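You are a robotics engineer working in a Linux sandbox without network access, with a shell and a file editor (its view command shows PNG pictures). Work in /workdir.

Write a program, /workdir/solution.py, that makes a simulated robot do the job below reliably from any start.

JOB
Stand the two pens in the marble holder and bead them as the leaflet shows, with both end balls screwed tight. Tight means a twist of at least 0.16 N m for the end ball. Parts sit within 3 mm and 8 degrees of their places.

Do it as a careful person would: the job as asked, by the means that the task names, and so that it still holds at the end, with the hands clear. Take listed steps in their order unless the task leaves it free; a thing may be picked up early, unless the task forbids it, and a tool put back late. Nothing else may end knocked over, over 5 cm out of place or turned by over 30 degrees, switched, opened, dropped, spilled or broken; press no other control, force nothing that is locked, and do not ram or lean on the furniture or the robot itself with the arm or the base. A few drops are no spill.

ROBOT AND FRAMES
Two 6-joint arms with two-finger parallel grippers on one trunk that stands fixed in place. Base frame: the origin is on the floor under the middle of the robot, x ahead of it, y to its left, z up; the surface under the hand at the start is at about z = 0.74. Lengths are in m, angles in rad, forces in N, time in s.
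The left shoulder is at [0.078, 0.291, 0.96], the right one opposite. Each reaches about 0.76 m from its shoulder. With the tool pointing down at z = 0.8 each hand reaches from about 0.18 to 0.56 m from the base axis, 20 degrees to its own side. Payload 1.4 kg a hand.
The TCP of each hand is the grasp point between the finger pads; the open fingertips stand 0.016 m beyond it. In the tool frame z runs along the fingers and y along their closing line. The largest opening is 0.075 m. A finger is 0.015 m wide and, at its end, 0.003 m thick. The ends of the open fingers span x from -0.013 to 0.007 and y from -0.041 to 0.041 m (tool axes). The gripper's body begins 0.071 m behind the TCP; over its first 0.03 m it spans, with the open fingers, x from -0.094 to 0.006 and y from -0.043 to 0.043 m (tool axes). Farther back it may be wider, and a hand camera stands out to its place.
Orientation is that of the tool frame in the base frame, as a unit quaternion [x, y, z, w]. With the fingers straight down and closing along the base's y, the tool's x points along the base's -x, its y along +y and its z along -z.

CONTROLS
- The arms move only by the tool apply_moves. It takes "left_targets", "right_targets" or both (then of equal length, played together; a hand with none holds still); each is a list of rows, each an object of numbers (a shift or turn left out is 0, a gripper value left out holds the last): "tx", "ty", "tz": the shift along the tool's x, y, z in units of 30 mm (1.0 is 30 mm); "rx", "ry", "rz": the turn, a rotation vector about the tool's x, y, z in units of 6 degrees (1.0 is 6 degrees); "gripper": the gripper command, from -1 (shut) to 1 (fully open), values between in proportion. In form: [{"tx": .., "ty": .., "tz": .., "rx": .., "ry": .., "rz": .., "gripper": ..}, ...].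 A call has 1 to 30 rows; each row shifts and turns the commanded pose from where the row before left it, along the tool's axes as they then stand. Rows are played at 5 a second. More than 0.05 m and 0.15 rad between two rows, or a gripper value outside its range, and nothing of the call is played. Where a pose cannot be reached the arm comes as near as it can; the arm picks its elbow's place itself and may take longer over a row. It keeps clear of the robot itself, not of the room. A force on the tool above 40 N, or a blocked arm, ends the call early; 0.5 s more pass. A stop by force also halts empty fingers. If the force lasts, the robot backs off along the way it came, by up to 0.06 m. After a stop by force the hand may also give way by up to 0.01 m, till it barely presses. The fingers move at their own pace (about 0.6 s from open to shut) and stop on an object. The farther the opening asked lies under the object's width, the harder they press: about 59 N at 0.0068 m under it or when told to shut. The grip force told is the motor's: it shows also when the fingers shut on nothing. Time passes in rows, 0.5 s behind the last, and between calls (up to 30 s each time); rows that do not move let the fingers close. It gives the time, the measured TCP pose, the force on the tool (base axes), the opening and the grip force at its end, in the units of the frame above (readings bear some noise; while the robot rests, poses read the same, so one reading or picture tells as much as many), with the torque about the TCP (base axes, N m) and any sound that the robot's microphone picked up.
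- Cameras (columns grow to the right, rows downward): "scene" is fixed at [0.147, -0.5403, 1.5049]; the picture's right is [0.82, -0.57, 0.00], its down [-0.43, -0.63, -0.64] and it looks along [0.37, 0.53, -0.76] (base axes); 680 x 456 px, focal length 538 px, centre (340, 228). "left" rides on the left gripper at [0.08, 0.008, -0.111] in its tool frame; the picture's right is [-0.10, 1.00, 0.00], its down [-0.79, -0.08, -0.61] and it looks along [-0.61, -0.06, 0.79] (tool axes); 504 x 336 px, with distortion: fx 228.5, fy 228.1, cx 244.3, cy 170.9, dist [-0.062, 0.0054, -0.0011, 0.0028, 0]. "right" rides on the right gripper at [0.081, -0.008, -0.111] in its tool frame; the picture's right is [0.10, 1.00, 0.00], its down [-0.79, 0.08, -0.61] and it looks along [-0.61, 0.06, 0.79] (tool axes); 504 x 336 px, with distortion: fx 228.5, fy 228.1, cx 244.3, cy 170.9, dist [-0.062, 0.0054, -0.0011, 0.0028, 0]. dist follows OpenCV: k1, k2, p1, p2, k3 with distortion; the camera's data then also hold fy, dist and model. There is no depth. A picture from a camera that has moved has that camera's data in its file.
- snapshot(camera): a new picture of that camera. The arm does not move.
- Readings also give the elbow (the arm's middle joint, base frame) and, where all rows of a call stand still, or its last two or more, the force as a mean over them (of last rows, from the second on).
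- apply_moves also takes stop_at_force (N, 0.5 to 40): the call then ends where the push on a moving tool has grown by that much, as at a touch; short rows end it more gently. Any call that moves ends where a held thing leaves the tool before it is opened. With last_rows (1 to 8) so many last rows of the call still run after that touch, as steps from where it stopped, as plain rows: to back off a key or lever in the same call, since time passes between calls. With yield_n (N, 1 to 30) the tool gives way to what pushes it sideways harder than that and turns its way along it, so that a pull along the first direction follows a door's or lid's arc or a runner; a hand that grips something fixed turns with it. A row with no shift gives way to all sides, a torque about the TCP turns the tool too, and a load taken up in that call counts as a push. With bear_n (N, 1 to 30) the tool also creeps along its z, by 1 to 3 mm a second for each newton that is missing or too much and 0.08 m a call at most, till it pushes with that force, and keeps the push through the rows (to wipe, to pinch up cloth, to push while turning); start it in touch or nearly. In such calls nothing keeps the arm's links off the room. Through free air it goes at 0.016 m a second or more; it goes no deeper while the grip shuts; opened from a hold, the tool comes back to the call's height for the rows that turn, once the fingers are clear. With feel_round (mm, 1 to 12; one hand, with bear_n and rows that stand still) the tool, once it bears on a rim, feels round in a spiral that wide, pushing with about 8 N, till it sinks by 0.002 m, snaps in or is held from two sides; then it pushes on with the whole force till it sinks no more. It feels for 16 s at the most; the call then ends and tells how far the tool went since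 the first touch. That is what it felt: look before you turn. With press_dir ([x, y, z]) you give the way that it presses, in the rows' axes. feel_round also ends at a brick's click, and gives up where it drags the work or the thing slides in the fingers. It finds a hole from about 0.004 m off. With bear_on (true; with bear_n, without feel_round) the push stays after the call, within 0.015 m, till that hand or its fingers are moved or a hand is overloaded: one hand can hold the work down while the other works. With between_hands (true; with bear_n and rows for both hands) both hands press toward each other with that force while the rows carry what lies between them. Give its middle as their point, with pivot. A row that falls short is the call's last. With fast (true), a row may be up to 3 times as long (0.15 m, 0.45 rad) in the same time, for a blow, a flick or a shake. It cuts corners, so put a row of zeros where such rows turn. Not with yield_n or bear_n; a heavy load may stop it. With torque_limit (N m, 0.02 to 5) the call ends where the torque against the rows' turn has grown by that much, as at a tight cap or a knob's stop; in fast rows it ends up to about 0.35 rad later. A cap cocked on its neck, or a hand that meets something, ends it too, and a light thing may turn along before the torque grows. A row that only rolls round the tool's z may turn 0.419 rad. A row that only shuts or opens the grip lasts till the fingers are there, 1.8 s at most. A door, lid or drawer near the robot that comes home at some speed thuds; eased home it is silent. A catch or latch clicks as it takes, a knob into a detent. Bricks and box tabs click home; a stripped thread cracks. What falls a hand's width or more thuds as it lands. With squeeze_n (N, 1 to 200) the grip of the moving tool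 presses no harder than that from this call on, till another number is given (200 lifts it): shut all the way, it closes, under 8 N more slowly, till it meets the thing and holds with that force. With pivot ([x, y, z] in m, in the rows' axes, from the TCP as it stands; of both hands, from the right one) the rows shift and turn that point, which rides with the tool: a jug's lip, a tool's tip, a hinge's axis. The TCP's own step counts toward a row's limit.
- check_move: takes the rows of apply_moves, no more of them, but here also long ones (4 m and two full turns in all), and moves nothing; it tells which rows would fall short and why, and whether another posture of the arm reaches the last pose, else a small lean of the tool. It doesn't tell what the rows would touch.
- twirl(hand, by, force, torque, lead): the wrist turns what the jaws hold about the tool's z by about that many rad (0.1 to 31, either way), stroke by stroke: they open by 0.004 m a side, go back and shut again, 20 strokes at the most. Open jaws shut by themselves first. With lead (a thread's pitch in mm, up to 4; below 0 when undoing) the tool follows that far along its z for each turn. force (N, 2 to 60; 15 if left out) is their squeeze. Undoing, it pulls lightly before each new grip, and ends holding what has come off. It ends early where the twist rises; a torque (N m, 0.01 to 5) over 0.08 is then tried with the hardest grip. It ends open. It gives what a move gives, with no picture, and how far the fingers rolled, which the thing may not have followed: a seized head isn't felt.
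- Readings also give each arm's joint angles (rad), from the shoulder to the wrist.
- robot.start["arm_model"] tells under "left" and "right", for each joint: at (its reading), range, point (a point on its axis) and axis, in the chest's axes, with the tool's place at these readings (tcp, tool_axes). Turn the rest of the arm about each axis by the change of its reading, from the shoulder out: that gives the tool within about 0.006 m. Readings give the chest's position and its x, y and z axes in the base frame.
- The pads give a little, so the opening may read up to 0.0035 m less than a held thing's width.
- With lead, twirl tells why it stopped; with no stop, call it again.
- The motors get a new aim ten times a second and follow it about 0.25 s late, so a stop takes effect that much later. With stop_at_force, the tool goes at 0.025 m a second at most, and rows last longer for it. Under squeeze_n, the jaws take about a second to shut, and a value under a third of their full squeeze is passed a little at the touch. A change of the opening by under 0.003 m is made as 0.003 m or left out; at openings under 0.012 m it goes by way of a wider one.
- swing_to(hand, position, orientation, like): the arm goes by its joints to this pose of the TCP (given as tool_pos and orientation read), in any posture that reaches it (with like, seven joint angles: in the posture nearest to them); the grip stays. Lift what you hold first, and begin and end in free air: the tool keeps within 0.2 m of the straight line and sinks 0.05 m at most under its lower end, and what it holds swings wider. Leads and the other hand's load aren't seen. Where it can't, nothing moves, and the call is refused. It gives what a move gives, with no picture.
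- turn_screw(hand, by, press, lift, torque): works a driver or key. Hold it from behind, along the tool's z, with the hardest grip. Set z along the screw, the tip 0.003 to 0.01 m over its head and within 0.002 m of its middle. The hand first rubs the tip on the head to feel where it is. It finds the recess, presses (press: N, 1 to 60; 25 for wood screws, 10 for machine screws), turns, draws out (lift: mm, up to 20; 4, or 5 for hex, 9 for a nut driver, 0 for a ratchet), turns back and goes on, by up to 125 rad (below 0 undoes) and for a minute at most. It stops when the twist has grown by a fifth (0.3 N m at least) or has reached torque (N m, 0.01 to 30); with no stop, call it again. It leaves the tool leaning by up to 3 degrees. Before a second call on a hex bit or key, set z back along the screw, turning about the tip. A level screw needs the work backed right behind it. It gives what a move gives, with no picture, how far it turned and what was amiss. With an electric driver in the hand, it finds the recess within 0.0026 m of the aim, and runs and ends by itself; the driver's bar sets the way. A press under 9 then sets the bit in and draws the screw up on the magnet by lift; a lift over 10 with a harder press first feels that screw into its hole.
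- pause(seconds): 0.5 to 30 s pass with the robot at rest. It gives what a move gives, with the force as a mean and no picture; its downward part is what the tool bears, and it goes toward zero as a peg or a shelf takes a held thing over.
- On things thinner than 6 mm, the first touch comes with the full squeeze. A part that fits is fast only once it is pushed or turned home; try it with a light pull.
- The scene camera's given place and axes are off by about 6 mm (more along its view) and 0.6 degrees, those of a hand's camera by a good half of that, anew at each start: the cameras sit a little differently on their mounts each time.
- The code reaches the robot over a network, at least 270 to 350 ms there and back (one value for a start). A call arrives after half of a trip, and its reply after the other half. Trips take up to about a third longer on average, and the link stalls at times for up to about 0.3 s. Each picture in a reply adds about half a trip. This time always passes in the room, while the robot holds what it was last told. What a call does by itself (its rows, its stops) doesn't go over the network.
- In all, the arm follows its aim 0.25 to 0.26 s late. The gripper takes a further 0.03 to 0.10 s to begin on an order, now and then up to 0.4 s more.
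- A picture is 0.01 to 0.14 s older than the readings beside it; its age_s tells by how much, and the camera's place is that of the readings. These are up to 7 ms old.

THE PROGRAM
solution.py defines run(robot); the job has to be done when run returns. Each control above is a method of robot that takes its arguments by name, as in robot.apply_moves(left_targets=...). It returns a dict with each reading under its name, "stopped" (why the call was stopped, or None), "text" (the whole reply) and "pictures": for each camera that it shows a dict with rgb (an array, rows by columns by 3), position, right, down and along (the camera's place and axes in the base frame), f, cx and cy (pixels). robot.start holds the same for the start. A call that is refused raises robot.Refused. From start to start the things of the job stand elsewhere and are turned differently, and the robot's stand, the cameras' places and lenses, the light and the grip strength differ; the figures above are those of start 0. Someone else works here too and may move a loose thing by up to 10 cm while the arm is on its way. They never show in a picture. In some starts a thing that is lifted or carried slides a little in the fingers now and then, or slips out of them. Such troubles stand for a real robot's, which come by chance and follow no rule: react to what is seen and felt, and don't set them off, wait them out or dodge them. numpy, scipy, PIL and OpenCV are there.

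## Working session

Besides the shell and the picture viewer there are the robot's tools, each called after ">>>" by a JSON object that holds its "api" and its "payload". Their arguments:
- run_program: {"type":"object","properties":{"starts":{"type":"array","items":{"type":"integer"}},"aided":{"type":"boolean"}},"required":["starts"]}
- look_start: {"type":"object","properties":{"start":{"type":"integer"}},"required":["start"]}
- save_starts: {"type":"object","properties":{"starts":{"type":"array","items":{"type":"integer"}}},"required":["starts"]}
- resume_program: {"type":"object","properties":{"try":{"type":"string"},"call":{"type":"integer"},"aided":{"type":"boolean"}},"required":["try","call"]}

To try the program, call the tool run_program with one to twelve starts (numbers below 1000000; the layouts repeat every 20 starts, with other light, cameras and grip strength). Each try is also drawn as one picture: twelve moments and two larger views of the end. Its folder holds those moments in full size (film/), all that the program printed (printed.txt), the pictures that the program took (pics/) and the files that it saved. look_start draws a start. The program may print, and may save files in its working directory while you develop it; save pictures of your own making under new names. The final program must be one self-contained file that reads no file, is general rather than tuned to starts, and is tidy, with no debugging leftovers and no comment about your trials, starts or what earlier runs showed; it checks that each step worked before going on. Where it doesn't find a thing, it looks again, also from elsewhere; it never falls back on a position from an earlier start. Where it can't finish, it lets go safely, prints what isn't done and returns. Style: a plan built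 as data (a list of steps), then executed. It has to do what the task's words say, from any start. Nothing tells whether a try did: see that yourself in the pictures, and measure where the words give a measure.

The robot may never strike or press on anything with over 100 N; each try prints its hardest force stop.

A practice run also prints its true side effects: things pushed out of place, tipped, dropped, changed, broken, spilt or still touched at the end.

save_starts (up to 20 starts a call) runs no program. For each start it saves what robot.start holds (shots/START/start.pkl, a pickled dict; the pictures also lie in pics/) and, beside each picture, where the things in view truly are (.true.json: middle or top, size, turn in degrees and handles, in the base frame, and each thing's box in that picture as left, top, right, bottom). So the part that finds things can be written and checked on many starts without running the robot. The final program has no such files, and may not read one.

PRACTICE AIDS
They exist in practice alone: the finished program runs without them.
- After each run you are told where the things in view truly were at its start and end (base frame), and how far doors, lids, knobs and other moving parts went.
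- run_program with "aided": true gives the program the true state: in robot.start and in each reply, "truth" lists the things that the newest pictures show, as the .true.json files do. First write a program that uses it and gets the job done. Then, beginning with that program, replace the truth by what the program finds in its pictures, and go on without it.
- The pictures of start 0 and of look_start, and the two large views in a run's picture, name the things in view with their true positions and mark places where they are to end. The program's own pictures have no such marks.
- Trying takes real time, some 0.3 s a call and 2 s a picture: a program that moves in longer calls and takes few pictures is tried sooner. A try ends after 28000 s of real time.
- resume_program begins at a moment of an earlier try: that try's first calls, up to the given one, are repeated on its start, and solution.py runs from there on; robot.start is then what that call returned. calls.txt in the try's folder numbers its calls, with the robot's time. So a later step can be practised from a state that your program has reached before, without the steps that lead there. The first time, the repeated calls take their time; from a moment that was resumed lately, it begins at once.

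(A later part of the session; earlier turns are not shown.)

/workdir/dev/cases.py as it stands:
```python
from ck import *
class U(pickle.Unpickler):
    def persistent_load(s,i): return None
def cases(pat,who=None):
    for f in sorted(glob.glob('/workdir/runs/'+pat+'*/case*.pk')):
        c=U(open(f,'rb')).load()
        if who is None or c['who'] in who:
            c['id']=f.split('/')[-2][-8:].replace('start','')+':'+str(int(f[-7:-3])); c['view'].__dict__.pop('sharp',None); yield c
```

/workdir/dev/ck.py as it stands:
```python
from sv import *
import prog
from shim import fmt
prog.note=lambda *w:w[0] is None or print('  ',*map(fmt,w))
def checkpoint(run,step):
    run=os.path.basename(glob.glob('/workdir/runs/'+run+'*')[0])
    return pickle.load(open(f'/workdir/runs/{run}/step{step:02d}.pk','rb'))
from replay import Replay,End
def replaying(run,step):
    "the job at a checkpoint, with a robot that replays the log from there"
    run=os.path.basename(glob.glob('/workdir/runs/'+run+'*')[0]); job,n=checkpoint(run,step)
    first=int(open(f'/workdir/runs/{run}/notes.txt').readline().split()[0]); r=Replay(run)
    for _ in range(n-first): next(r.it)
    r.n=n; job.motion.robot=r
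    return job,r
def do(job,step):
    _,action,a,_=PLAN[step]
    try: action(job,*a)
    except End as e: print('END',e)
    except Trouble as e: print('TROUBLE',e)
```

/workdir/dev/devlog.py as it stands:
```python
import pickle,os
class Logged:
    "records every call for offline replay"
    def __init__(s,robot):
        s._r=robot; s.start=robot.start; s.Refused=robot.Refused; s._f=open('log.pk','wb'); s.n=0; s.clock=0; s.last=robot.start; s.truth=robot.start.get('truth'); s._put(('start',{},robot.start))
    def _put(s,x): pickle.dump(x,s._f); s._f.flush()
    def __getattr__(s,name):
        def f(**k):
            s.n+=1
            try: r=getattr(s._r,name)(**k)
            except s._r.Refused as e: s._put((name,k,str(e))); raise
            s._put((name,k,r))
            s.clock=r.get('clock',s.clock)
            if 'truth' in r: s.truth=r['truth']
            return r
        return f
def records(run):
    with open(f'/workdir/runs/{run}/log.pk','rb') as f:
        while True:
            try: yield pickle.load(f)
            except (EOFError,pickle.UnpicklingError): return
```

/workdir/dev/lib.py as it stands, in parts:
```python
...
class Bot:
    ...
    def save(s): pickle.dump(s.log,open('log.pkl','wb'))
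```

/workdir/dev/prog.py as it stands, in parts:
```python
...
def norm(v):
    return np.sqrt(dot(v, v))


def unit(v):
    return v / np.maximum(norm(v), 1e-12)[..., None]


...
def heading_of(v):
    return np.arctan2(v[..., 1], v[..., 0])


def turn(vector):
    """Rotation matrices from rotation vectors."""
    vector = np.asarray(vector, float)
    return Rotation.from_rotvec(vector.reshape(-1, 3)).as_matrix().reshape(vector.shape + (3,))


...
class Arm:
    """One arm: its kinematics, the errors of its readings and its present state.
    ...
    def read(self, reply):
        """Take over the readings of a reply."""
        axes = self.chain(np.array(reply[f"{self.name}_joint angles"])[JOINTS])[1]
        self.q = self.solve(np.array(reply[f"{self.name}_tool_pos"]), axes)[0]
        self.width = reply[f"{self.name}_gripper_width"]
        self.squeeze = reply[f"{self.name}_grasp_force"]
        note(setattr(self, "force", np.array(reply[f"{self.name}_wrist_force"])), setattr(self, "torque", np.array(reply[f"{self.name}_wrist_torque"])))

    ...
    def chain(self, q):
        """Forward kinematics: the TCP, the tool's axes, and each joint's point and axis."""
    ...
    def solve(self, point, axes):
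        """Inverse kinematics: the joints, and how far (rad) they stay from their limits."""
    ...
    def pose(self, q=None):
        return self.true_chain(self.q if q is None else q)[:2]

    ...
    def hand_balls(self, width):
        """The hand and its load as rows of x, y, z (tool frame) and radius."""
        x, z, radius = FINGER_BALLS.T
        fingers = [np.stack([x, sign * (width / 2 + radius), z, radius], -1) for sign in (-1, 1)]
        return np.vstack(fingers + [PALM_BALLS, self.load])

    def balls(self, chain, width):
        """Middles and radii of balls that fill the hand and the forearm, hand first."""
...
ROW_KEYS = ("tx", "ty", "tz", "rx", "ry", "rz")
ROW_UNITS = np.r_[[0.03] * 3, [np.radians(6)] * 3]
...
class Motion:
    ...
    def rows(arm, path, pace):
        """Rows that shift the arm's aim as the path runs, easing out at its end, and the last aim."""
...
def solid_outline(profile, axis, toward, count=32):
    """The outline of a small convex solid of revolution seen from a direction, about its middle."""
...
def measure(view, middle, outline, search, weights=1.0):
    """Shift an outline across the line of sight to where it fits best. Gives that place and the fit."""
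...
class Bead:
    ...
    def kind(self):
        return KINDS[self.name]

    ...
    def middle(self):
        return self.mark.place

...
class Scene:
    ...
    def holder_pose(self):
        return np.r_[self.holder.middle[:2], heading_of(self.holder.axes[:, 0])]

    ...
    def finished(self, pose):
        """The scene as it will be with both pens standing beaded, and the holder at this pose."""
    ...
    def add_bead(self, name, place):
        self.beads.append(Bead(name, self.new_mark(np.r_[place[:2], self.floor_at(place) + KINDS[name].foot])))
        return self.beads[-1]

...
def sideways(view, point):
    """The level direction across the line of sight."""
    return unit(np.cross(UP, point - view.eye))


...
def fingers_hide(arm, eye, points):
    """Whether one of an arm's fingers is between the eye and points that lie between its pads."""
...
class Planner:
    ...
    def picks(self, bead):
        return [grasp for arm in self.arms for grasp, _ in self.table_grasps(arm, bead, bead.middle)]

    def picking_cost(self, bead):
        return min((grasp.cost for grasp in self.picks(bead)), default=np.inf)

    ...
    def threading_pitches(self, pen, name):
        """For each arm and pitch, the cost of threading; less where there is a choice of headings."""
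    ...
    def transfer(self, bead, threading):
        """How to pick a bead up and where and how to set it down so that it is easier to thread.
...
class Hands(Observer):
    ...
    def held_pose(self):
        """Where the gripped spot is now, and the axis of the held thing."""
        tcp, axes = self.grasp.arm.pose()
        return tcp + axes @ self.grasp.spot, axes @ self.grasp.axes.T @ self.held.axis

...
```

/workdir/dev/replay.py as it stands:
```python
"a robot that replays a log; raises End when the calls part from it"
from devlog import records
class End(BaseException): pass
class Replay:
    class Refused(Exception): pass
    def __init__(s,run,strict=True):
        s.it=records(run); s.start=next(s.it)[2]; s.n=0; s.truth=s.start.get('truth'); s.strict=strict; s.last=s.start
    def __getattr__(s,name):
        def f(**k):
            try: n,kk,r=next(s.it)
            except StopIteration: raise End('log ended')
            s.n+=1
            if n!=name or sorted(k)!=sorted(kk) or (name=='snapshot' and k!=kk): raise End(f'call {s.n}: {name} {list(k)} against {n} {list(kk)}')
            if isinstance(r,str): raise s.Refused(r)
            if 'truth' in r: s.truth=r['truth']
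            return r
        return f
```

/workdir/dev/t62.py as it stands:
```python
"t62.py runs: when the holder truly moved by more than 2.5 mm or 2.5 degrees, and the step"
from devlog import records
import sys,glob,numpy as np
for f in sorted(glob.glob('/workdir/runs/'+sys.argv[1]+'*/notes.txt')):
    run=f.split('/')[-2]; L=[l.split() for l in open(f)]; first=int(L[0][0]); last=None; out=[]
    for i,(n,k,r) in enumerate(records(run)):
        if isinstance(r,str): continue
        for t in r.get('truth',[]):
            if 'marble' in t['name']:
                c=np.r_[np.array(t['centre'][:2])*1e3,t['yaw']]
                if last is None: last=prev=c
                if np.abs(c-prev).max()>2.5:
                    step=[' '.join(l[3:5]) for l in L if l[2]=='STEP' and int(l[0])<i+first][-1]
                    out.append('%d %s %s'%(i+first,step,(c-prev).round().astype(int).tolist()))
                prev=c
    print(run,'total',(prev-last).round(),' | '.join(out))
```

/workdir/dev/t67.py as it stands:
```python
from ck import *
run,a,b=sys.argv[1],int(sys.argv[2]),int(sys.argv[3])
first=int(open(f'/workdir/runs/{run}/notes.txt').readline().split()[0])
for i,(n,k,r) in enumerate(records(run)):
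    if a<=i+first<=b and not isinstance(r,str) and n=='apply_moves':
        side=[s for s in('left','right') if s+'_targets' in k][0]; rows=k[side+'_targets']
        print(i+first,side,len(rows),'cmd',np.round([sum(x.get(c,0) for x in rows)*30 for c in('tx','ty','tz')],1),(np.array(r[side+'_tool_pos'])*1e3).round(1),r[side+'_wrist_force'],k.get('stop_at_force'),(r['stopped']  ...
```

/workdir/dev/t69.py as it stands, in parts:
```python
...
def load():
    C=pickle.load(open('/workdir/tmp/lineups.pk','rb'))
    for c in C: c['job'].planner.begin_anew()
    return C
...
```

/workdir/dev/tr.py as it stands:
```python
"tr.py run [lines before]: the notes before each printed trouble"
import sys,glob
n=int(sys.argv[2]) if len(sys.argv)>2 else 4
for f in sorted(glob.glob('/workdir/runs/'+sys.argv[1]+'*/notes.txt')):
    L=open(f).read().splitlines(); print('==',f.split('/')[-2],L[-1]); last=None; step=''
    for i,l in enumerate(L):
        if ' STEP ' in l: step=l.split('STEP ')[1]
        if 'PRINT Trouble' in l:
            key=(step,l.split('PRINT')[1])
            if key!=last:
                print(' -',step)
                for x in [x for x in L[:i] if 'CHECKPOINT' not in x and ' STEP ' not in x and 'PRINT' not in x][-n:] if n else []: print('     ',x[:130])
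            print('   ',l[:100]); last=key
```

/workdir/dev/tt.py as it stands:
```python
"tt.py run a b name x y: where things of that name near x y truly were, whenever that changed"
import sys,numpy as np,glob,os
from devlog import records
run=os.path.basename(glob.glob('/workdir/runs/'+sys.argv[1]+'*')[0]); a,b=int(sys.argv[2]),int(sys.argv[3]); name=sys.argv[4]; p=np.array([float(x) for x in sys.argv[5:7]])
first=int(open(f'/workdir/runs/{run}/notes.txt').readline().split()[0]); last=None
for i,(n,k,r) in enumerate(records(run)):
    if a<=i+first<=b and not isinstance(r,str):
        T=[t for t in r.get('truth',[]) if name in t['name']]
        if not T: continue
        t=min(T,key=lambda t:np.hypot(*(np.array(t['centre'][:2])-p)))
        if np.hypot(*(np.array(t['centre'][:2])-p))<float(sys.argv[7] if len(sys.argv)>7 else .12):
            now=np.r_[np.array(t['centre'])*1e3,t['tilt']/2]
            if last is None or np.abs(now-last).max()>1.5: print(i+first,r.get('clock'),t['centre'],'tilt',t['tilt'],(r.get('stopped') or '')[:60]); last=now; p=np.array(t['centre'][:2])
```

View /workdir/tmp/a.png

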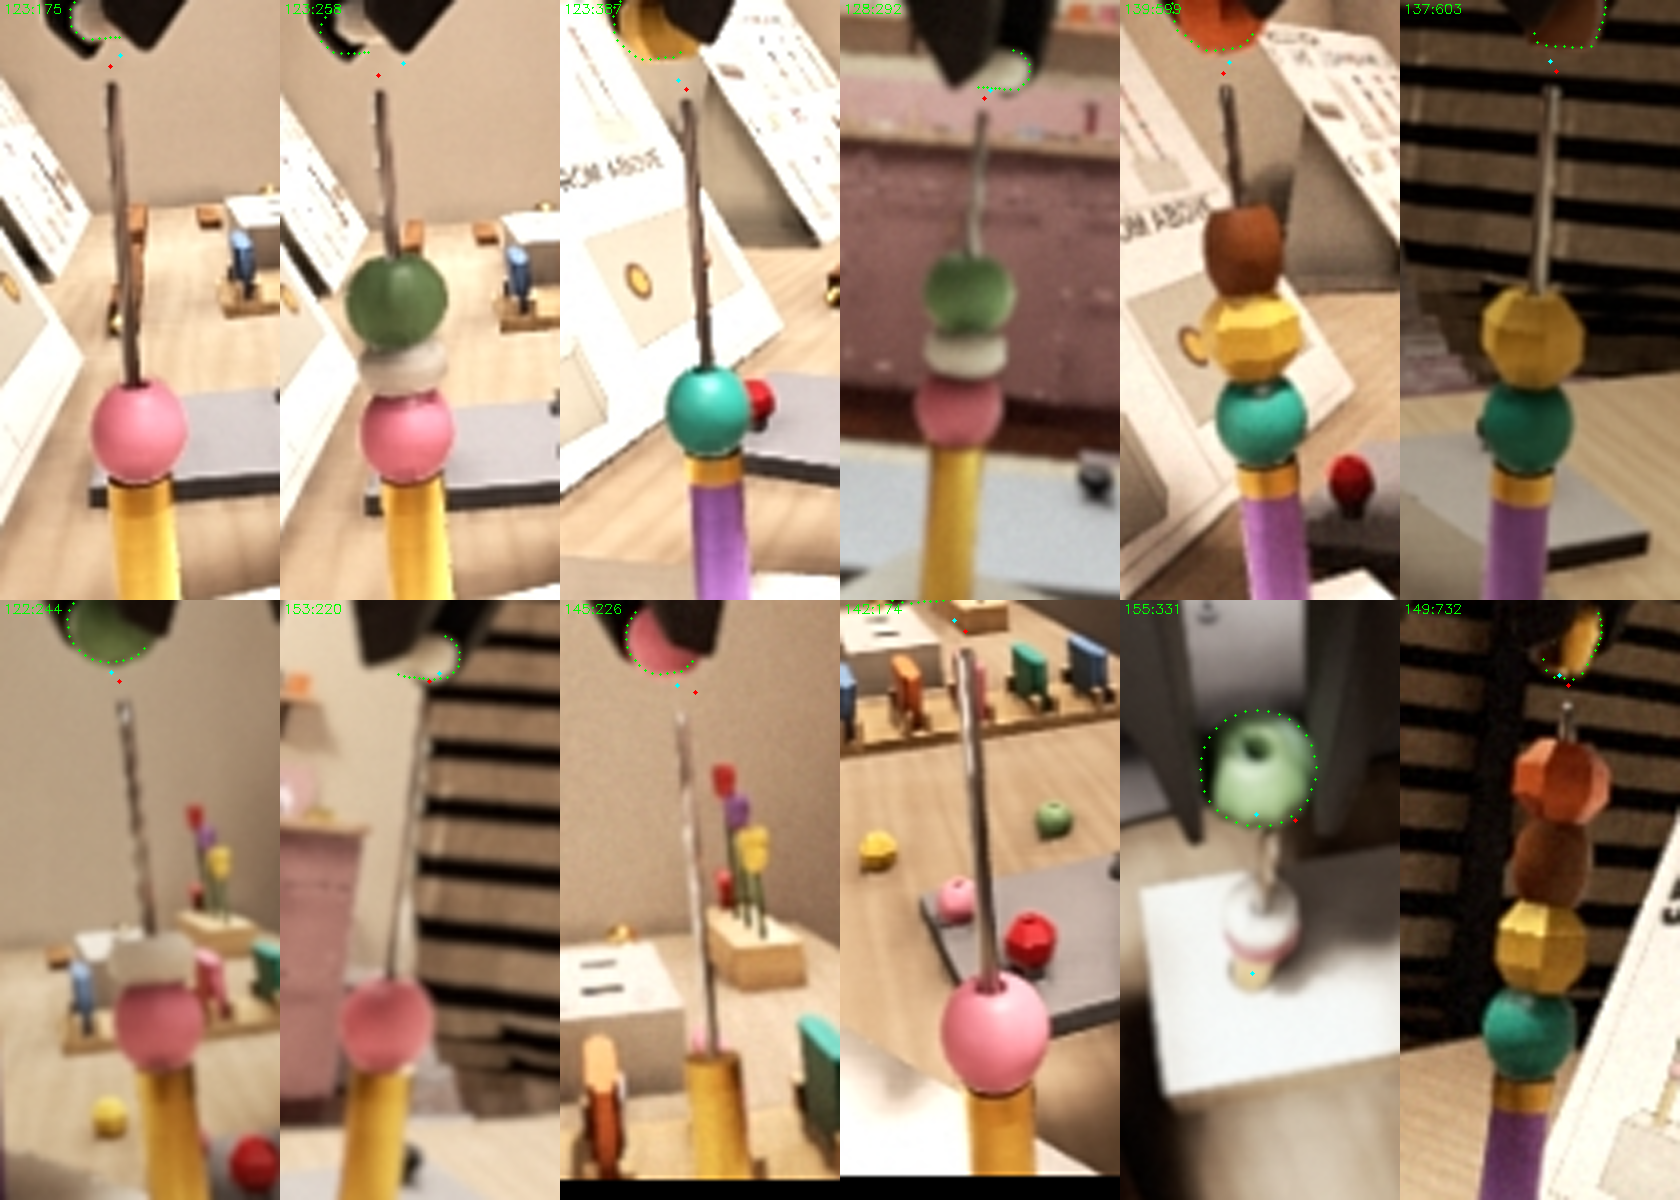

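```bash
cd /workdir/dev; cat > t71.py <<'E'
from t69 import *
C=load(); E=np.load('/workdir/tmp/E.npy')
bad=np.array([(c['run'],c['span'][1]) in(('047_start145',231),('047_start153',227)) for c in C])
TIP=np.array([[5.2,6.4,0],[5.2,3.8,15],[5.2,2.6,16.6],[-4.5,0,14.5],[-15.2,0,0.7]])/1000
def fingers(arm,eye):
    tcp,axes=arm.pose(); P=[];N=[]
    for s in(1,-1):
        c=tcp+((np.vstack([TIP,[[0.0055,0,0.016],[0.0055,0,0.0]]])+[0,arm.width/2,0])*[1,s,1])@axes.T
        for i,n in((0,6),(2,4),(3,7),(5,4)):
            a,b=c[i],c[i+1]; P+=list(a+np.linspace(0.1,0.9,n)[:,None]*(b-a)); N+=[unit(np.cross(b-a,a-eye))]*n
    return np.array(P),np.array(N)
R=[]
for c,e in zip(C,E):
    if e[0]: R.append([np.nan]*8); continue
    job,v=c['job'],c['view']; arm=job.grasp.arm; held,axis=job.held_pose(); side=sideways(v,held)
    pts,nr=solid_outline(job.held.kind.profile,axis,unit(v.eye-held)); seen=~fingers_hide(arm,v.eye,held+pts)
    P,N=fingers(arm,v.eye); row=[]
    f,fit=measure(v,held,(P-held,N),0.005); row+=[dot(f-held,side)*1e3,(f-held)[2]*1e3,fit]
    j,fit=measure(v,held,(np.vstack([P-held,pts[seen]]),np.vstack([N,nr[seen]])),0.005); row+=[dot(j-held,side)*1e3,(j-held)[2]*1e3,fit]
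    k,fit=measure(v,j,(pts[seen],nr[seen]),0.0001) if seen.any() else (j,0); row+=[dot(k-held,side)*1e3,fit]
    R.append(row); [v.__dict__.pop(x,None) for x in('sharp','open_area','clear_area')]
R=np.array(R); np.save('/workdir/tmp/R.npy',R)
m=(E[:,0]==0)&~bad; disc=np.array([c['step'][1]=='white disc' for c in C]); ball=np.array([c['step'][1]=='end ball' for c in C])
for nm,mm in(('all',m),('disc',m&disc),('ball',m&ball),('rest',m&~disc&~ball)):
    print(nm,mm.sum())
    for lab,b in(('old',E[:,2]),('none',0*E[:,1]),('fingers',R[:,0]),('joint',R[:,3]),('joint+',R[:,6])):
        err=E[:,1]+E[:,4]-b; print('  ',lab,np.nanpercentile(np.abs(err[mm]),[50,70,80,90,95,99]).round(1),'|b|',np.nanpercentile(np.abs(b[mm]),[50,90,99]).round(1))
print('fits',np.nanpercentile(R[m][:,[2,5]],[1,5,50],axis=0)); print('fingers-old',np.nanpercentile((R[:,0]-E[:,2])[m],[5,25,50,75,95]).round(1),'z',np.nanpercentile((R[:,1]-E[:,3])[m],[5,25,50,75,95]).round(1))
for c,e,r in zip(C,E,R):
    if (c['run'],c['span'][1]) in(('047_start145',231),('047_start153',227)) and not e[0]: print(c['id'],e.round(1),r.round(1))
E
timeout 570 python3 t71.py
```

```text
all 851
   old [0.7 1.3 1.8 2.8 4.5 6.2] |b| [1.1 2.9 4.6]
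   none [1.4 2.  2.5 3.4 4.1 7. ] |b| [0. 0. 0.]
   fingers [1.2 1.8 2.3 3.4 4.2 6.3] |b| [1.3 3.  4.5]
   joint [0.8 1.6 2.  3.3 4.1 6.5] |b| [1.1 2.7 4.3]
   joint+ [0.7 1.3 1.9 2.9 4.3 6.7] |b| [1.  2.7 4.7]
disc 183
   old [0.8 1.3 2.4 4.3 5.4 7.2] |b| [1.7 3.9 4.9]
   none [1.7 2.6 3.2 3.5 4.1 7.8] |b| [0. 0. 0.]
   fingers [1.6 2.6 3.4 4.2 4.9 6.3] |b| [1.2 3.1 4.1]
   joint [1.  1.6 2.6 4.  4.6 7.6] |b| [1.  2.9 4.9]
   joint+ [0.9 1.3 2.4 3.9 5.  8. ] |b| [1.3 3.2 5. ]
ball 126
   old [0.8 1.6 2.4 3.9 4.6 5.4] |b| [1.  2.6 4.1]
   none [1.6 2.3 2.7 4.  4.5 5.1] |b| [0. 0. 0.]
   fingers [1.3 1.9 2.3 2.8 3.2 3.5] |b| [1.4 3.1 3.7]
   joint [1.2 1.9 2.3 3.4 4.1 4.8] |b| [1.1 2.3 3.5]
   joint+ [0.9 1.6 2.3 3.9 4.2 5.4] |b| [0.9 2.7 4. ]
rest 542
   old [0.6 1.2 1.7 2.4 3.5 6.1] |b| [1.1 2.6 4.3]
   none [1.3 1.8 2.1 2.9 3.8 6.4] |b| [0. 0. 0.]
   fingers [1.  1.7 2.1 3.1 4.1 6.8] |b| [1.3 2.9 4.5]
   joint [0.7 1.4 1.9 2.7 3.8 6.2] |b| [1.1 2.6 4. ]
   joint+ [0.6 1.2 1.7 2.5 3.6 6.1] |b| [1.  2.6 4.4]
fits [[0.36 0.38]
 [0.39 0.4 ]
 [0.46 0.49]]
fingers-old [-2.5 -0.5  0.4  1.1  2.5] z [-3.9 -2.  -1.  -0.   2.8]
145:226 [ 0.   4.3  2.2 -0.4 -4.   0.3 -1.8] [ 1.3 -0.4  0.5  1.4 -0.5  0.5  2.2  0.6]
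145:229 [ 0.   4.1  1.5 -0.6 -2.8  0.3 -0.2] [ 6.   5.7  0.4  1.5 -0.7  0.5  1.4  0.6]
153:217 [ 0.  -7.4 -2.5 -3.5  2.3  0.4 -2.6] [ 0.1 -1.   0.4  0.  -1.6  0.4 -0.8  0.5]
153:220 [ 0.  -7.2 -0.4 -1.6  2.   0.4 -4.9] [ 0.4 -0.7  0.4  0.2 -1.   0.4 -0.4  0.4]
153:223 [ 0.  -7.3 -5.2 -4.9  2.4  0.4  0.3] [ 0.3 -0.7  0.4  0.2 -1.   0.4 -0.5  0.4]
```

```bash
cd /workdir/dev; cat > t72.py <<'E'
"rows that the robot refused for meeting itself, and those it took, against my model of the hands"
from ck import *
import re
S0=next(records('045_start100'))[2]; D=[]
for d in sorted(glob.glob('/workdir/runs/04[4-9]*/log.pk')):
    run=d.split('/')[-2]
    for i,(n,k,r) in enumerate(records(run)):
        if n=='start': A=[Arm(c,dict(r,arm_model=S0['arm_model'],pictures=S0['pictures'])) for c in('left','right')]; continue
        if isinstance(r,str) or n not in('apply_moves','check_move'): continue
        a=A['right_targets' in k]; o=A[a is A[0]]; rows=k[a.name+'_targets']
        if 'gripper' not in rows[0]:
            bad={int(x) for x in re.findall(r'row (\d+)[^\n;]*?would meet the other arm',r['text'])}
            if bad and len(D)%1==0 and n=='check_move' and not globals().get('shown'): shown=1; print(r['text'][:700])
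            p,R=a.chain(a.q)[:2]
            for j,row in enumerate(rows):
                v=np.array([row.get(c,0) for c in ROW_KEYS])*ROW_UNITS; p=p+R@v[:3]; R=R@turn(v[3:])
                if norm(p-o.chain(o.q)[0])<0.25: D.append((run,i,a.name,a.solve(p,R)[0],a.width,o.q.copy(),o.width,j+1 in bad,n))
                if j+1 in bad: break
        if n=='apply_moves':
            for x in A: x.read(r)
pickle.dump((A,D),open('/workdir/tmp/meet.pk','wb')); print(len(D),sum(d[7] for d in D))
E
timeout 570 python3 t72.py
```

```text
right hand would fall short: row 10, 11 (row 10: the arm would meet the other arm; short by 0.0 m and 0.07 rad; no clear posture reaches the last pose from here; it does with the tool turned by [0.192, -0.14, 0.122] rad about the base axes)
57807 122
```

```bash
cd /workdir/dev; cat > t73.py <<'E'
from ck import *
A,D=pickle.load(open('/workdir/tmp/meet.pk','rb')); rng=np.random.default_rng(0)
rows=[]; last=None
for d in D:
    if not d[7] and rng.random()>0.25: continue
    run,i,nm,q,w,oq,ow,bad,n=d; a=A[nm=='right']; o=A[a is A[0]]
    m,ra=a.balls(a.chain(q),w); t,rt=o.balls(o.chain(oq),ow); g=norm(m[:,None]-t)-ra[:,None]-rt
    parts=[g[:36,:36].min(),min(g[:36,36:].min(),g[36:,:36].min()),g[36:,36:].min()]
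    rows.append(parts+[bad])
    if bad and (run,i//30)!=last: last=(run,i//30); print(run,i,nm,n,np.round(np.array(parts)*1e3,1),np.unravel_index(np.argmin(g),g.shape),'w',round(w*1e3),round(ow*1e3),'tcp dist',round(norm(a.chain(q)[0]-o.chain(oq)[0])*1e3))
R=np.array(rows); ok=R[R[:,3]==0]
print(np.percentile(ok[:,:3]*1e3,[0,0.1,1,5,25],axis=0).round(1))
E
python3 t73.py
```

```text
045_start111 978 right apply_moves [35.2 51.2 51. ] (np.int64(18), np.int64(35)) w 27 10 tcp dist 139
045_start111 1003 right apply_moves [30.8 48.  38.5] (np.int64(0), np.int64(17)) w 27 10 tcp dist 134
046_start123 1133 right check_move [ 3.7 19.1 12.1] (np.int64(26), np.int64(35)) w 27 10 tcp dist 92
046_start127 588 right check_move [14.4 30.1 29.6] (np.int64(23), np.int64(35)) w 27 10 tcp dist 110
046_start127 649 right apply_moves [24.4 39.1 42.2] (np.int64(20), np.int64(35)) w 13 10 tcp dist 120
046_start137 767 right check_move [ 9.8 24.7 27.1] (np.int64(20), np.int64(35)) w 27 10 tcp dist 115
046_start137 849 right apply_moves [16.6 28.7 35.8] (np.int64(20), np.int64(35)) w 14 10 tcp dist 122
046_start137 1048 right check_move [13.7 31.  47.6] (np.int64(20), np.int64(35)) w 27 10 tcp dist 112
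046_start137 1050 right check_move [13.9 31.1 47.3] (np.int64(20), np.int64(35)) w 27 10 tcp dist 112
047_start141 804 left check_move [15.1 32.3 46. ] (np.int64(5), np.int64(17)) w 27 10 tcp dist 105
047_start141 810 left check_move [15.2 32.4 45.6] (np.int64(5), np.int64(17)) w 27 10 tcp dist 105
047_start141 1047 right check_move [19.1 35.2 29.4] (np.int64(29), np.int64(35)) w 27 10 tcp dist 85
047_start141 1050 right check_move [19.8 35.7 26.7] (np.int64(29), np.int64(35)) w 27 10 tcp dist 85
047_start142 626 left check_move [15.1 32.2 18.9] (np.int64(11), np.int64(17)) w 27 10 tcp dist 80
047_start142 977 right check_move [19.1 28.7 26.8] (np.int64(26), np.int64(35)) w 27 10 tcp dist 103
047_start149 880 left check_move [11.4 28.9 54.4] (np.int64(5), np.int64(17)) w 27 10 tcp dist 103
047_start150 1048 right check_move [13.1 32.4 41.8] (np.int64(26), np.int64(35)) w 27 10 tcp dist 90
047_start150 1050 right check_move [12.  31.3 44.7] (np.int64(26), np.int64(35)) w 27 10 tcp dist 90
047_start152 539 right check_move [10.9 29.5 52.1] (np.int64(20), np.int64(35)) w 27 10 tcp dist 107
047_start152 540 right check_move [11.1 29.8 51.5] (np.int64(20), np.int64(35)) w 27 10 tcp dist 107
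047_start152 624 right apply_moves [14.9 33.7 51.3] (np.int64(20), np.int64(35)) w 14 10 tcp dist 112
047_start152 706 right check_move [15.  35.2 40.3] (np.int64(23), np.int64(35)) w 27 10 tcp dist 102
047_start152 720 right check_move [15.  35.2 40.3] (np.int64(23), np.int64(35)) w 27 10 tcp dist 102
047_start153 872 right apply_moves [31.3 38.4 47. ] (np.int64(35), np.int64(11)) w 24 27 tcp dist 115
047_start154 774 left check_move [11.8 26.8 28.3] (np.int64(5), np.int64(17)) w 27 10 tcp dist 110
047_start154 780 left check_move [10.9 26.2 32.3] (np.int64(2), np.int64(17)) w 27 10 tcp dist 110
047_start155 287 left apply_moves [15.4 13.2 49.8] (np.int64(44), np.int64(31)) w 18 75 tcp dist 90
[[-10.6  -4.   -4.9]
 [ -6.6   0.2   7.4]
 [ -1.6   7.5  15.2]
 [  3.4  14.7  24.4]
 [  9.8  25.2  42.1]]
```

```bash
cd /workdir/dev; cat > t74.py <<'E'
from ck import *
from scipy.optimize import differential_evolution
A,D=pickle.load(open('/workdir/tmp/meet.pk','rb')); rng=np.random.default_rng(0)
T=[];seen=set()
for d in D:
    run,i,nm,q,w,oq,ow,bad,n=d
    key=(run,bad,tuple((q*40).round()),tuple((oq*40).round()))
    if key in seen: continue
    seen.add(key); a=A[nm=='right']; o=A[a is A[0]]; p,R=a.chain(q)[:2]; P,Q=o.chain(oq)[:2]
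    if norm(p-P)>0.2: continue
    ha,ho=a.hand_balls(w),o.hand_balls(ow)
    T.append(((p+ha[:,:3]@R.T-P)@Q,ha[:,3],ow,(P+ho[:,:3]@Q.T-p)@R,w,bad,run,i))
X=np.array([t[0] for t in T]); Y=np.array([t[3] for t in T]); rad=T[0][1]; bad=np.array([t[5] for t in T]); print(len(T),bad.sum())
near=np.minimum((norm(X-[-0.084,0,-0.056])-rad).min(1),(norm(Y-[-0.084,0,-0.056])-rad).min(1))<0.07
X,Y,bad=X[near],Y[near],bad[near]; T=[t for t,k in zip(T,near) if k]; print(len(T),bad.sum())
def gap(c): return np.min([(norm(Z-[c[0],s*c[1],c[2]])-rad).min(1) for Z in(X,Y) for s in(1,-1)],0)
def loss(c):
    g=gap(c); r=np.percentile(g[bad],90); return (g[~bad]<r).mean()
r=differential_evolution(loss,[(-0.14,0),(0,0.05),(-0.12,0.02)],seed=1,maxiter=25,popsize=10); c=r.x; g=gap(c); print(c,r.fun)
print('bad',np.percentile(g[bad]*1e3,[0,10,50,90,100]).round(1),'ok',np.percentile(g[~bad]*1e3,[0,0.1,1,5,25]).round(1))
for t,x in zip(T,g):
    if t[5] and x>np.percentile(g[bad],90): print(t[6],t[7],round(x*1e3))
E
timeout 580 python3 t74.py
```

```text
37079 73
34516 73
[-0.14  0.02 -0.12] 0.13552826408849403
bad [-4.5  0.1 15.5 23.4 71.4] ok [-14.5 -12.2   0.5  12.6  32.2]
045_start111 978 39
045_start111 1003 33
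047_start152 539 24
047_start152 540 24
047_start152 719 24
047_start153 872 42
047_start153 876 43
047_start155 287 71
```

```bash
cd /workdir/dev; sed -n 9,32p ../runs/047_start156/notes.txt | cut -c1-150; python3 tr.py 047_start156 8 | cut -c1-150; cat t59.py
```

```text
44 72 holder [0.6 0 -1.6] 0.363 0.207 0.182 0.186 0.363
44 72 beads [('pink round', [0.8, 0.9, 28.5]), ('pink round', [0.8, 0.9, 28.5]), ('white disc', [0.3, 0.8, 20.3]), ('white disc', [0.3, 0.8, 20.3]), (
44 72 survey 0.369 14
44 72 CHECKPOINT 1 cpu 27
44 72 STEP check_holder
46 103 track [-0.3 0.5 -8.4] 0.456
46 103 CHECKPOINT 2 cpu 27
46 103 STEP find_hidden
46 103 CHECKPOINT 3 cpu 27
46 103 STEP bring_holder_in_reach
46 103 CHECKPOINT 4 cpu 28
46 103 STEP clear_the_way
46 103 CHECKPOINT 5 cpu 32
46 103 STEP stand gold 1
50 114 gold 0.758 0.279 [0.416 0.369] [0.416 0.817] 0.756 [0.401 0.065 0.758]
50 114 gold 0.745 0.164 [0.3 0.323] [0.3 0.523] 0.44 [0.407 0.125 0.745]
54 121 pen fit 0.493
56 124 pen fit 0.482
64 135 picked gold left [-0.6 -0 4.5] 2.1
64 135 watched 0.457 0 -59.5 1
68 148 held pen [-0.007 0.023 1] 0.519
70 150 track [4.4 -2.3 31.7] 0.237
70 150 pen right -2.06 0.482
70 150 PRINT Trouble: the target is not where it was.
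== 047_start156 837 1436 END cpu 100
 - stand gold 1
      50 114 gold 0.745 0.164 [0.3 0.323] [0.3 0.523] 0.44 [0.407 0.125 0.745]
      54 121 pen fit 0.493
      56 124 pen fit 0.482
      64 135 picked gold left [-0.6 -0 4.5] 2.1
      64 135 watched 0.457 0 -59.5 1
      68 148 held pen [-0.007 0.023 1] 0.519
      70 150 track [4.4 -2.3 31.7] 0.237
      70 150 pen right -2.06 0.482
    70 150 PRINT Trouble: the target is not where it was.
 - thread purple orange hexagon 3
      557 876 stopped stopped in row 4 (right hand): the force on the tool changed by as much as was asked; the commanded pose now lies 
      558 878 stopped stopped in row 2 (right hand): the force on the tool changed by as much as was asked; the commanded pose now lies 
      558 878 lowered 14 [3 1.3 1] [-0.3 0.7 -22]
      562 881 confirm left [1 1 1 1] False
      576 911 beads [('orange hexagon', [2.6, 2.7, 19.8])]
      588 931 beads [('orange hexagon', [2.9, 7.2, 18.5])]
      600 952 beads [('orange hexagon', [2.8, 20.0, 20.9])]
      612 972 beads [('orange hexagon', [3.2, 20.8, 25.6])]
    618 982 PRINT Trouble: the orange hexagon cannot be made out.
 - thread gold end ball 5
      719 1143 confirm left [1 1 1 1 1] False
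      731 1168 beads [('end ball', [26.9, 52.7, 66.7])]
      737 1179 beads [('end ball', [41.4, 111.5])]
      743 1189 beads [('end ball', [61.9])]
      750 1207 beads [('end ball', [32.7, 43.3, 57.5])]
      757 1222 beads [('end ball', [26.8, 61.3, 64.4])]
      764 1238 beads [('end ball', [0.5, 0.9, 1.6])]
      774 1267 examined end ball [0.644 0.035 0.75] [0 0 1] 0.0258 4
    774 1267 PRINT Trouble: the end ball is out of reach.
    787 1302 PRINT Trouble: the end ball is out of reach.
    798 1330 PRINT Trouble: the end ball is out of reach.
    811 1366 PRINT Trouble: the end ball is out of reach.
    822 1394 PRINT Trouble: the end ball is out of reach.
    835 1430 PRINT Trouble: the end ball is out of reach.
"t59.py run step name: what limits the table grasps of a bead"
from ck import *
prog.note=lambda *a:None
job,n=checkpoint(sys.argv[1],int(sys.argv[2])); S=job.scene
b=[b for b in S.beads if sys.argv[3] in b.name][int(sys.argv[4]) if len(sys.argv)>4 else 0]; place=b.middle; print(place)
heading,pitch=grid(HEADINGS,PITCHES); axes=attitude(heading,pitch); spots=bead_spot(pitch,place[2]-min(S.floor_at(place),BOARD_TOP),0*pitch)
for arm in job.arms:
    q,sl=arm.joints_for(place-dot(axes,spots[:,None])+lift_from(place),axes); sl=sl.min(0); o=job.motion.other(arm)
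    ok=(sl>0.06)&(spots[:,2]<0.0148); room=arm.clearance(q,0.028,S.obstacles(b)).min(0)
    chain=arm.chain(q); m,r=arm.balls(chain,0.028); hand=m[...,:-5,:]; sh=chain[2][...,1:2,:]
    parts=[(ROBOT_STAND.distance(m)-r).min(-1).min(0)-0.007]
    for start,way,rad in((sh,chain[2][...,2:3,:]-sh,.065),(arm.base,-.1*UP,.065),(o.base,-.1*UP,.08)):
        s=np.clip(dot(hand-start,way)/dot(way,way),0,1)[...,None]; parts.append((norm(hand-start-s*way)-r[:-5]).min(-1).min(0)-rad)
    parts.append(arm.self_clearance(q,0.028,o,posture(o,*PARKED)).min(0))
    print(arm.name,ok.sum())
    worst=np.minimum(room,parts[-1])
    for i in [i for i in np.argsort(-worst) if ok[i]][:9]:
        print('  h%.0f p%.0f slack %.2f room %.1f'%(*np.degrees([heading[i],pitch[i]]),sl[i],room[i]*1e3),[round(p[i]*1e3,1).item() for p in parts])
```

```bash
cd /workdir/dev; cat > t75.py <<'E'
from ck import *
prog.note=lambda *a:None
job,n=checkpoint(sys.argv[1],int(sys.argv[2])); S=job.scene
for b in S.beads: print(b.name,b.middle.round(3),len(b.mark.sightings))
print(S.holder_pose())
E
python3 t75.py 047_start156 1; python3 t59.py 047_start156 17 "end ball" 0 2>&1 | tail -22; ls ../runs/047_start156/ | grep step | tail -2;  awk '$1>=562 && $1<=660' ../runs/047_start156/notes.txt | cut -c1-130 | head -20; python3 tt.py 047_start156 0 660 hexagon 0.44 -0.2 0.15 | head
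```

```text
pink round [0.53 0.29 0.76] 7
pink round [ 0.35 -0.01  0.75] 7
white disc [ 0.46 -0.09  0.76] 14
white disc [0.5  0.28 0.76] 10
green melon [0.63 0.13 0.75] 5
teal round [0.34 0.18 0.75] 9
yellow hexagon [ 0.39 -0.05  0.75] 10
brown barrel [0.49 0.16 0.75] 12
orange hexagon [ 0.46 -0.23  0.75] 3
end ball [0.44 0.33 0.75] 8
end ball [ 0.45 -0.22  0.75] 1
red hexagon [ 0.64 -0.1   0.76] 7
blue round [0.43 0.22 0.76] 11
black disc [0.61 0.28 0.76] 6
[ 0.58  0.03 -1.6 ]
Traceback (most recent call last):
  File "/workdir/dev/t59.py", line 4, in <module>
    job,n=checkpoint(sys.argv[1],int(sys.argv[2])); S=job.scene
          ~~~~~~~~~~^^^^^^^^^^^^^^^^^^^^^^^^^^^^^^
  File "/workdir/dev/ck.py", line 7, in checkpoint
    return pickle.load(open(f'/workdir/runs/{run}/step{step:02d}.pk','rb'))
                       ~~~~^^^^^^^^^^^^^^^^^^^^^^^^^^^^^^^^^^^^^^^^^^^^^^^
FileNotFoundError: [Errno 2] No such file or directory: '/workdir/runs/047_start156/step17.pk'
step15.pk
step16.pk
562 881 confirm left [1 1 1 1] False
562 881 CHECKPOINT 15 cpu 56
562 881 STEP thread purple orange hexagon 3
576 911 beads [('orange hexagon', [2.6, 2.7, 19.8])]
588 931 beads [('orange hexagon', [2.9, 7.2, 18.5])]
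600 952 beads [('orange hexagon', [2.8, 20.0, 20.9])]
612 972 beads [('orange hexagon', [3.2, 20.8, 25.6])]
618 982 PRINT Trouble: the orange hexagon cannot be made out.
618 982 STEP thread purple orange hexagon 3
621 988 track [-0.4 0.4 -4.2] 0.458
628 1004 beads [('orange hexagon', [2.2, 2.8, 3.2])]
639 1026 beads [('orange hexagon', [2.8, 4.2, 34.3])]
651 1046 beads [('orange hexagon', [3.6, 4.0, 40.3])]
0 0.0 [0.445, -0.233, 0.748] tilt 0 
```

```bash
cd /workdir/dev; cat > t76.py <<'E'
from ck import *
prog.note=lambda *a:None
job,n=checkpoint('047_start156',4); S=job.scene; P=job.planner
b=S.add_bead('end ball',np.array([0.644,0.035,0.75]))
for d in ([0,0,0],[-0.002,0,0],[-0.004,0,0]):
    b.mark.place=np.array([0.644,0.035,0.7505])+d
    G=P.picks(b); print(len(G),[(g.arm.name,round(g.cost,2),int(np.degrees(heading_of(g.axes[:,1])))-90,int(np.degrees(np.arccos(-g.axes[2,2])))) for g in sorted(G,key=lambda g:g.cost)[:5]])
with S.finished(S.holder_pose()):
    print(P.picking_cost(b)); th=P.threading_pitches(S.pens['gold'],b.name)
t=P.transfer(b,th); print(t and (t[0].cost,t[1].cost,t[2]))
E
python3 t76.py; sed -n 1,128p ../src/p2b_maps.py | grep -n "def shared_blobs" -A42
```

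```text
0 []
0 []
0 []
inf
None
118:def shared_blobs(views, points, screens):
119-    """The places, tones and strengths of the blobs on which the pictures agree."""
120-    count, total, tones = 0, 0, 0
121-    for view in views:
122-        seen, strength, tone = blob_map(view, points, screens)
123-        weight = seen * np.minimum(1, 0.33 / norm(view.eye - points))**2
124-        count, total = count + weight, total + weight * strength
125-        tones = tones + (weight * (np.maximum(strength, 0) + 1e-4))[..., None] * np.dstack([tone, seen])
126-    strength = total / (count + 0.5)
127-    found = peaks(strength, 0.02, 11)
128-    return points[found], tones[found, :3] / (tones[found, 3:] + 1e-9), strength[found]
```

```bash
cd /workdir/dev; python3 t62.py 047; python3 tr.py 047_start142 7 | cut -c1-150; python3 tr.py 047_start141 7 | cut -c1-150 | head -12; grep "STEP\|examined\|picked" ../runs/047_start141/notes.txt | grep -A16 "STEP thread .* end ball" | cut -c1-110 | head -40
```

```text
047_start141 total [ 0.  0. -1.] 
047_start142 total [ 19.  -2. -14.] 487 thread purple [19, -1, -14]
047_start145 total [-17.   3.  16.] 58 bring_holder_in_reach [-6, 2, 8] | 59 bring_holder_in_reach [-11, 1, 8]
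047_start149 total [0. 0. 0.] 
047_start150 total [0. 0. 0.] 
047_start152 total [0. 0. 0.] 
047_start153 total [0. 0. 0.] 
047_start154 total [0. 0. 0.] 
047_start155 total [0. 0. 0.] 
047_start156 total [0. 0. 0.] 
== 047_start142 1206 2313 END cpu 86
 - thread purple teal round 0
      313 588 rod left 0.228 0.477 [1 1 1 1 1]
      313 588 line up [-0.3 0.4 1.1]
      318 595 before [-0.1 -0.2 -4.9] [0.865 0.501 -0]
      319 598 stopped stopped in row 4 (right hand): the force on the tool changed by as much as was asked; the commanded pose now lies 
      319 598 lowered 0.914 [1.8 0.7 0] [-0.6 -0.1 -28.1]
      323 602 confirm left [1 1 1 1 1 1] False
      330 622 examined teal round [0.197 0.233 0.748] [0 0 1] 0.156 2
    330 622 PRINT Trouble: the teal round is out of reach.
 - tighten gold
      637 1163 bead end ball left 1 0.706 0.969 [-1.1 -1.1 0.2]
      639 1167 bead end ball left 1 0.681 1 [0.335 0.222 0.503]
      639 1167 ball at [439.8 11.8 913.3] [-0 1.6 -0.4]
      640 1169 stopped stopped in row 2 (left hand): the force on the tool changed by as much as was asked (hand on the other arm); the 
      641 1170 stopped stopped in row 2 (left hand): the force on the tool changed by as much as was asked (hand on the other arm); the 
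      642 1172 stopped stopped in row 2 (left hand): the force on the tool changed by as much as was asked (hand on the other arm); the 
      645 1177 stopped stopped in row 3 (left hand): the force on the tool passed its limit at 41 N (the readings are from after the sto
    645 1177 PRINT Trouble: the left arm stopped in row 3 (left hand): the force on the tool passed its 
== 047_start141 1265 2423 END cpu 121
 - thread gold end ball 5
      657 1124 stopped stopped in row 3 (right hand): the force on the tool changed by as much as was asked; the commanded pose now lies
      658 1126 stopped stopped in row 2 (right hand): the force on the tool changed by as much as was asked; the commanded pose now lies
      672 1162 examined end ball [0.376 0.074 0.747] [0.689 0.724 0.021] -0.0997 4
      687 1194 picked end ball right [-0.2 0 12.5] 13.3
      703 1229 examined end ball [0.303 -0.022 0.747] [0.619 0.785 0.021] -0.109 4
      717 1253 picked end ball left [1.3 -0 12.7] 13.7
      720 1264 stopped stopped in row 8 (left hand): the force on the tool changed by as much as was asked; the commanded pose now lies 
    724 1270 PRINT Trouble: the end ball will not stand upright.
 - inspect
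      1234 2365 stroke 6.26 0 13.7 52.1 [5.1 3.1 0.9] 0.1 10.1
603 988 STEP thread gold end ball 5
613 1019 examined end ball [0.373 -0.054 0.748] [-0.104 0.987 -0.127] -0.0891 4
625 1047 picked end ball right [1.2 -0 13.1] 13.3
641 1084 examined end ball [0.356 0.036 0.747] [0.746 0.665 0.021] -0.108 4
654 1118 picked end ball right [0.8 -0 13.4] 13.3
672 1162 examined end ball [0.376 0.074 0.747] [0.689 0.724 0.021] -0.0997 4
687 1194 picked end ball right [-0.2 0 12.5] 13.3
703 1229 examined end ball [0.303 -0.022 0.747] [0.619 0.785 0.021] -0.109 4
717 1253 picked end ball left [1.3 -0 12.7] 13.7
724 1270 STEP thread gold end ball 5
733 1292 examined end ball [0.341 0.002 0.751] [0 0 1] 0.0345 2
745 1316 picked end ball left [-0.3 0 9.4] 13.7
782 1363 STEP tighten gold
977 1812 STEP thread purple end ball 4
983 1828 examined end ball [0.253 0.331 0.75] [0 0 1] 0.0604 2
997 1854 picked end ball left [0 0 9.2] 13.7
1024 1892 STEP tighten purple
1256 2397 STEP inspect
1256 2397 STEP inspect
1258 2403 STEP inspect
1259 2405 STEP inspect
1260 2407 STEP inspect
1261 2409 STEP inspect
```

```bash
cd /workdir/dev; awk '$1>=470 && $1<=500' ../runs/047_start142/notes.txt | cut -c1-130; grep "CHECKPOINT" ../runs/047_start142/notes.txt | tr '\n' ';'; echo; python3 t67.py 047_start142 476 488 | cut -c1-170; grep -h "hand on the\|on the " ../runs/04[5-7]*/notes.txt | grep -o "([a-z ]* on the [a-z ]*)" | sort | uniq -c;  grep -c "other arm" ../runs/04[5-7]*/notes.txt | grep -v ":0"
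```

```text
470 890 rod left -0.629 0.464 [1 1 1]
473 893 bead brown barrel right 1 0.522 0.812 [-0.339 0.103 -0.427]
473 893 rod right -0.06 0.414 [0.667 1 1]
473 893 bead brown barrel left 0.562 0.59 1 [0.823 -0.126 0.782]
473 893 rod left -0.156 0.443 [1 1 1]
473 893 line up [-1.7 -0.9 0.2]
476 895 bead brown barrel right 1 0.513 0.906 [-0.258 0.123 -0.309]
476 895 rod right 0.406 0.403 [0.667 1 1]
476 895 bead brown barrel left 0.562 0.577 1 [0.82 -0.443 -0.338]
476 895 rod left -0.259 0.446 [1 1 1]
476 895 line up [0.2 0.3 1.3]
477 898 before [-0.2 -0.4 -5.5] [0.984 0.178 -0]
478 900 lowered 1.38 [0.4 0.3 0.7] [0.2 -0.4 -34.6]
482 905 confirm left [1 1 1 1] False
482 905 CHECKPOINT 15 cpu 61
482 905 STEP thread purple orange hexagon 3
488 919 examined orange hexagon [0.244 -0.18 0.758] [0 0 1] 0.171 2
500 939 picked orange hexagon right [0.3 0 12.5] 18
500 939 watched 0.281 0 0.17 3
0 0 CHECKPOINT 0 cpu 0;44 79 CHECKPOINT 1 cpu 25;47 108 CHECKPOINT 2 cpu 25;47 108 CHECKPOINT 3 cpu 25;47 108 CHECKPOINT 4 cpu 26;47 108 CHECKPOINT 5 cpu 33;76 174 CHECKPOINT 6 cpu 34;106 236 CHECKPOINT 7 cpu 36;148 310 CHECKPOINT 8 cpu 38;201 396 CHECKPOINT 9 cpu 40;239 465 CHECKPOINT 10 cpu 43;281 535 CHECKPOINT 11 cpu 45;323 602 CHECKPOINT 12 cpu 47;409 767 CHECKPOINT 13 cpu 56;444 832 CHECKPOINT 14 cpu 58;482 905 CHECKPOINT 15 cpu 61;539 1009 CHECKPOINT 16 cpu 65;605 1109 CHECKPOINT 17 cpu 69;821 1620 CHECKPOINT 18 cpu 76;954 1789 CHECKPOINT 19 cpu 81;1190 2287 CHECKPOINT 20 cpu 85;
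477 right 1 cmd [1.3 0.  3.5] [460.2 -31.9 934.9] [4.0, 2.6, 1.9] None  [0.59 0.63 0.   1.18 0.94 1.68 0.4 ]
478 right 5 cmd [12.1 -1.3 27.9] [460.2 -31.9 905.9] [0.4, 0.3, 0.7] 7.0  [0.59 0.63 0.   1.29 0.82 1.68 0.4 ]
479 right 1 cmd [0 0 0] [460.1 -31.2 904.5] [-2.8, -3.0, -0.9] None  [0.59 0.64 0.   1.29 0.82 1.68 0.4 ]
480 right 3 cmd [ -6.    0.8 -13.7] [460.9 -31.5 918.9] [-0.6, -1.5, -1.2] 25  [0.59 0.63 0.   1.24 0.87 1.68 0.4 ]
481 right 3 cmd [-12.2   2.1 -29. ] [460.3 -31.  950.5] [-6.8, -5.0, -3.8] None  [0.59 0.63 0.   1.12 1.   1.68 0.4 ]
483 left 20 cmd [ 230.5   11.1 -442.7] [ 271.   403.4 1055.7] [-1.1, -0.7, -2.5] None  [-0.49 -0.37  0.    1.84  1.2   1.43 -0.4 ]
484 right 11 cmd [156.9 -23.  142.1] [290.4 -82.6 791.3] [-1.3, 2.9, 3.2] None  [0.62 0.84 0.   1.53 1.1  1.4  0.33]
485 right 1 cmd [0 0 0] [289.6 -82.3 791.2] [-2.5, 2.8, 1.5] None  [0.62 0.84 0.   1.53 1.1  1.4  0.33]
487 right 11 cmd [  72.5 -109.9  -33. ] [ 296.6 -218.6  801.5] [-1.4, 0.9, 2.8] None  [ 0.28  0.04  0.    2.57  0.19  1.38 -0.47]
      5 (hand on the other arm)
../runs/046_start128/notes.txt:1
../runs/047_start142/notes.txt:4
```

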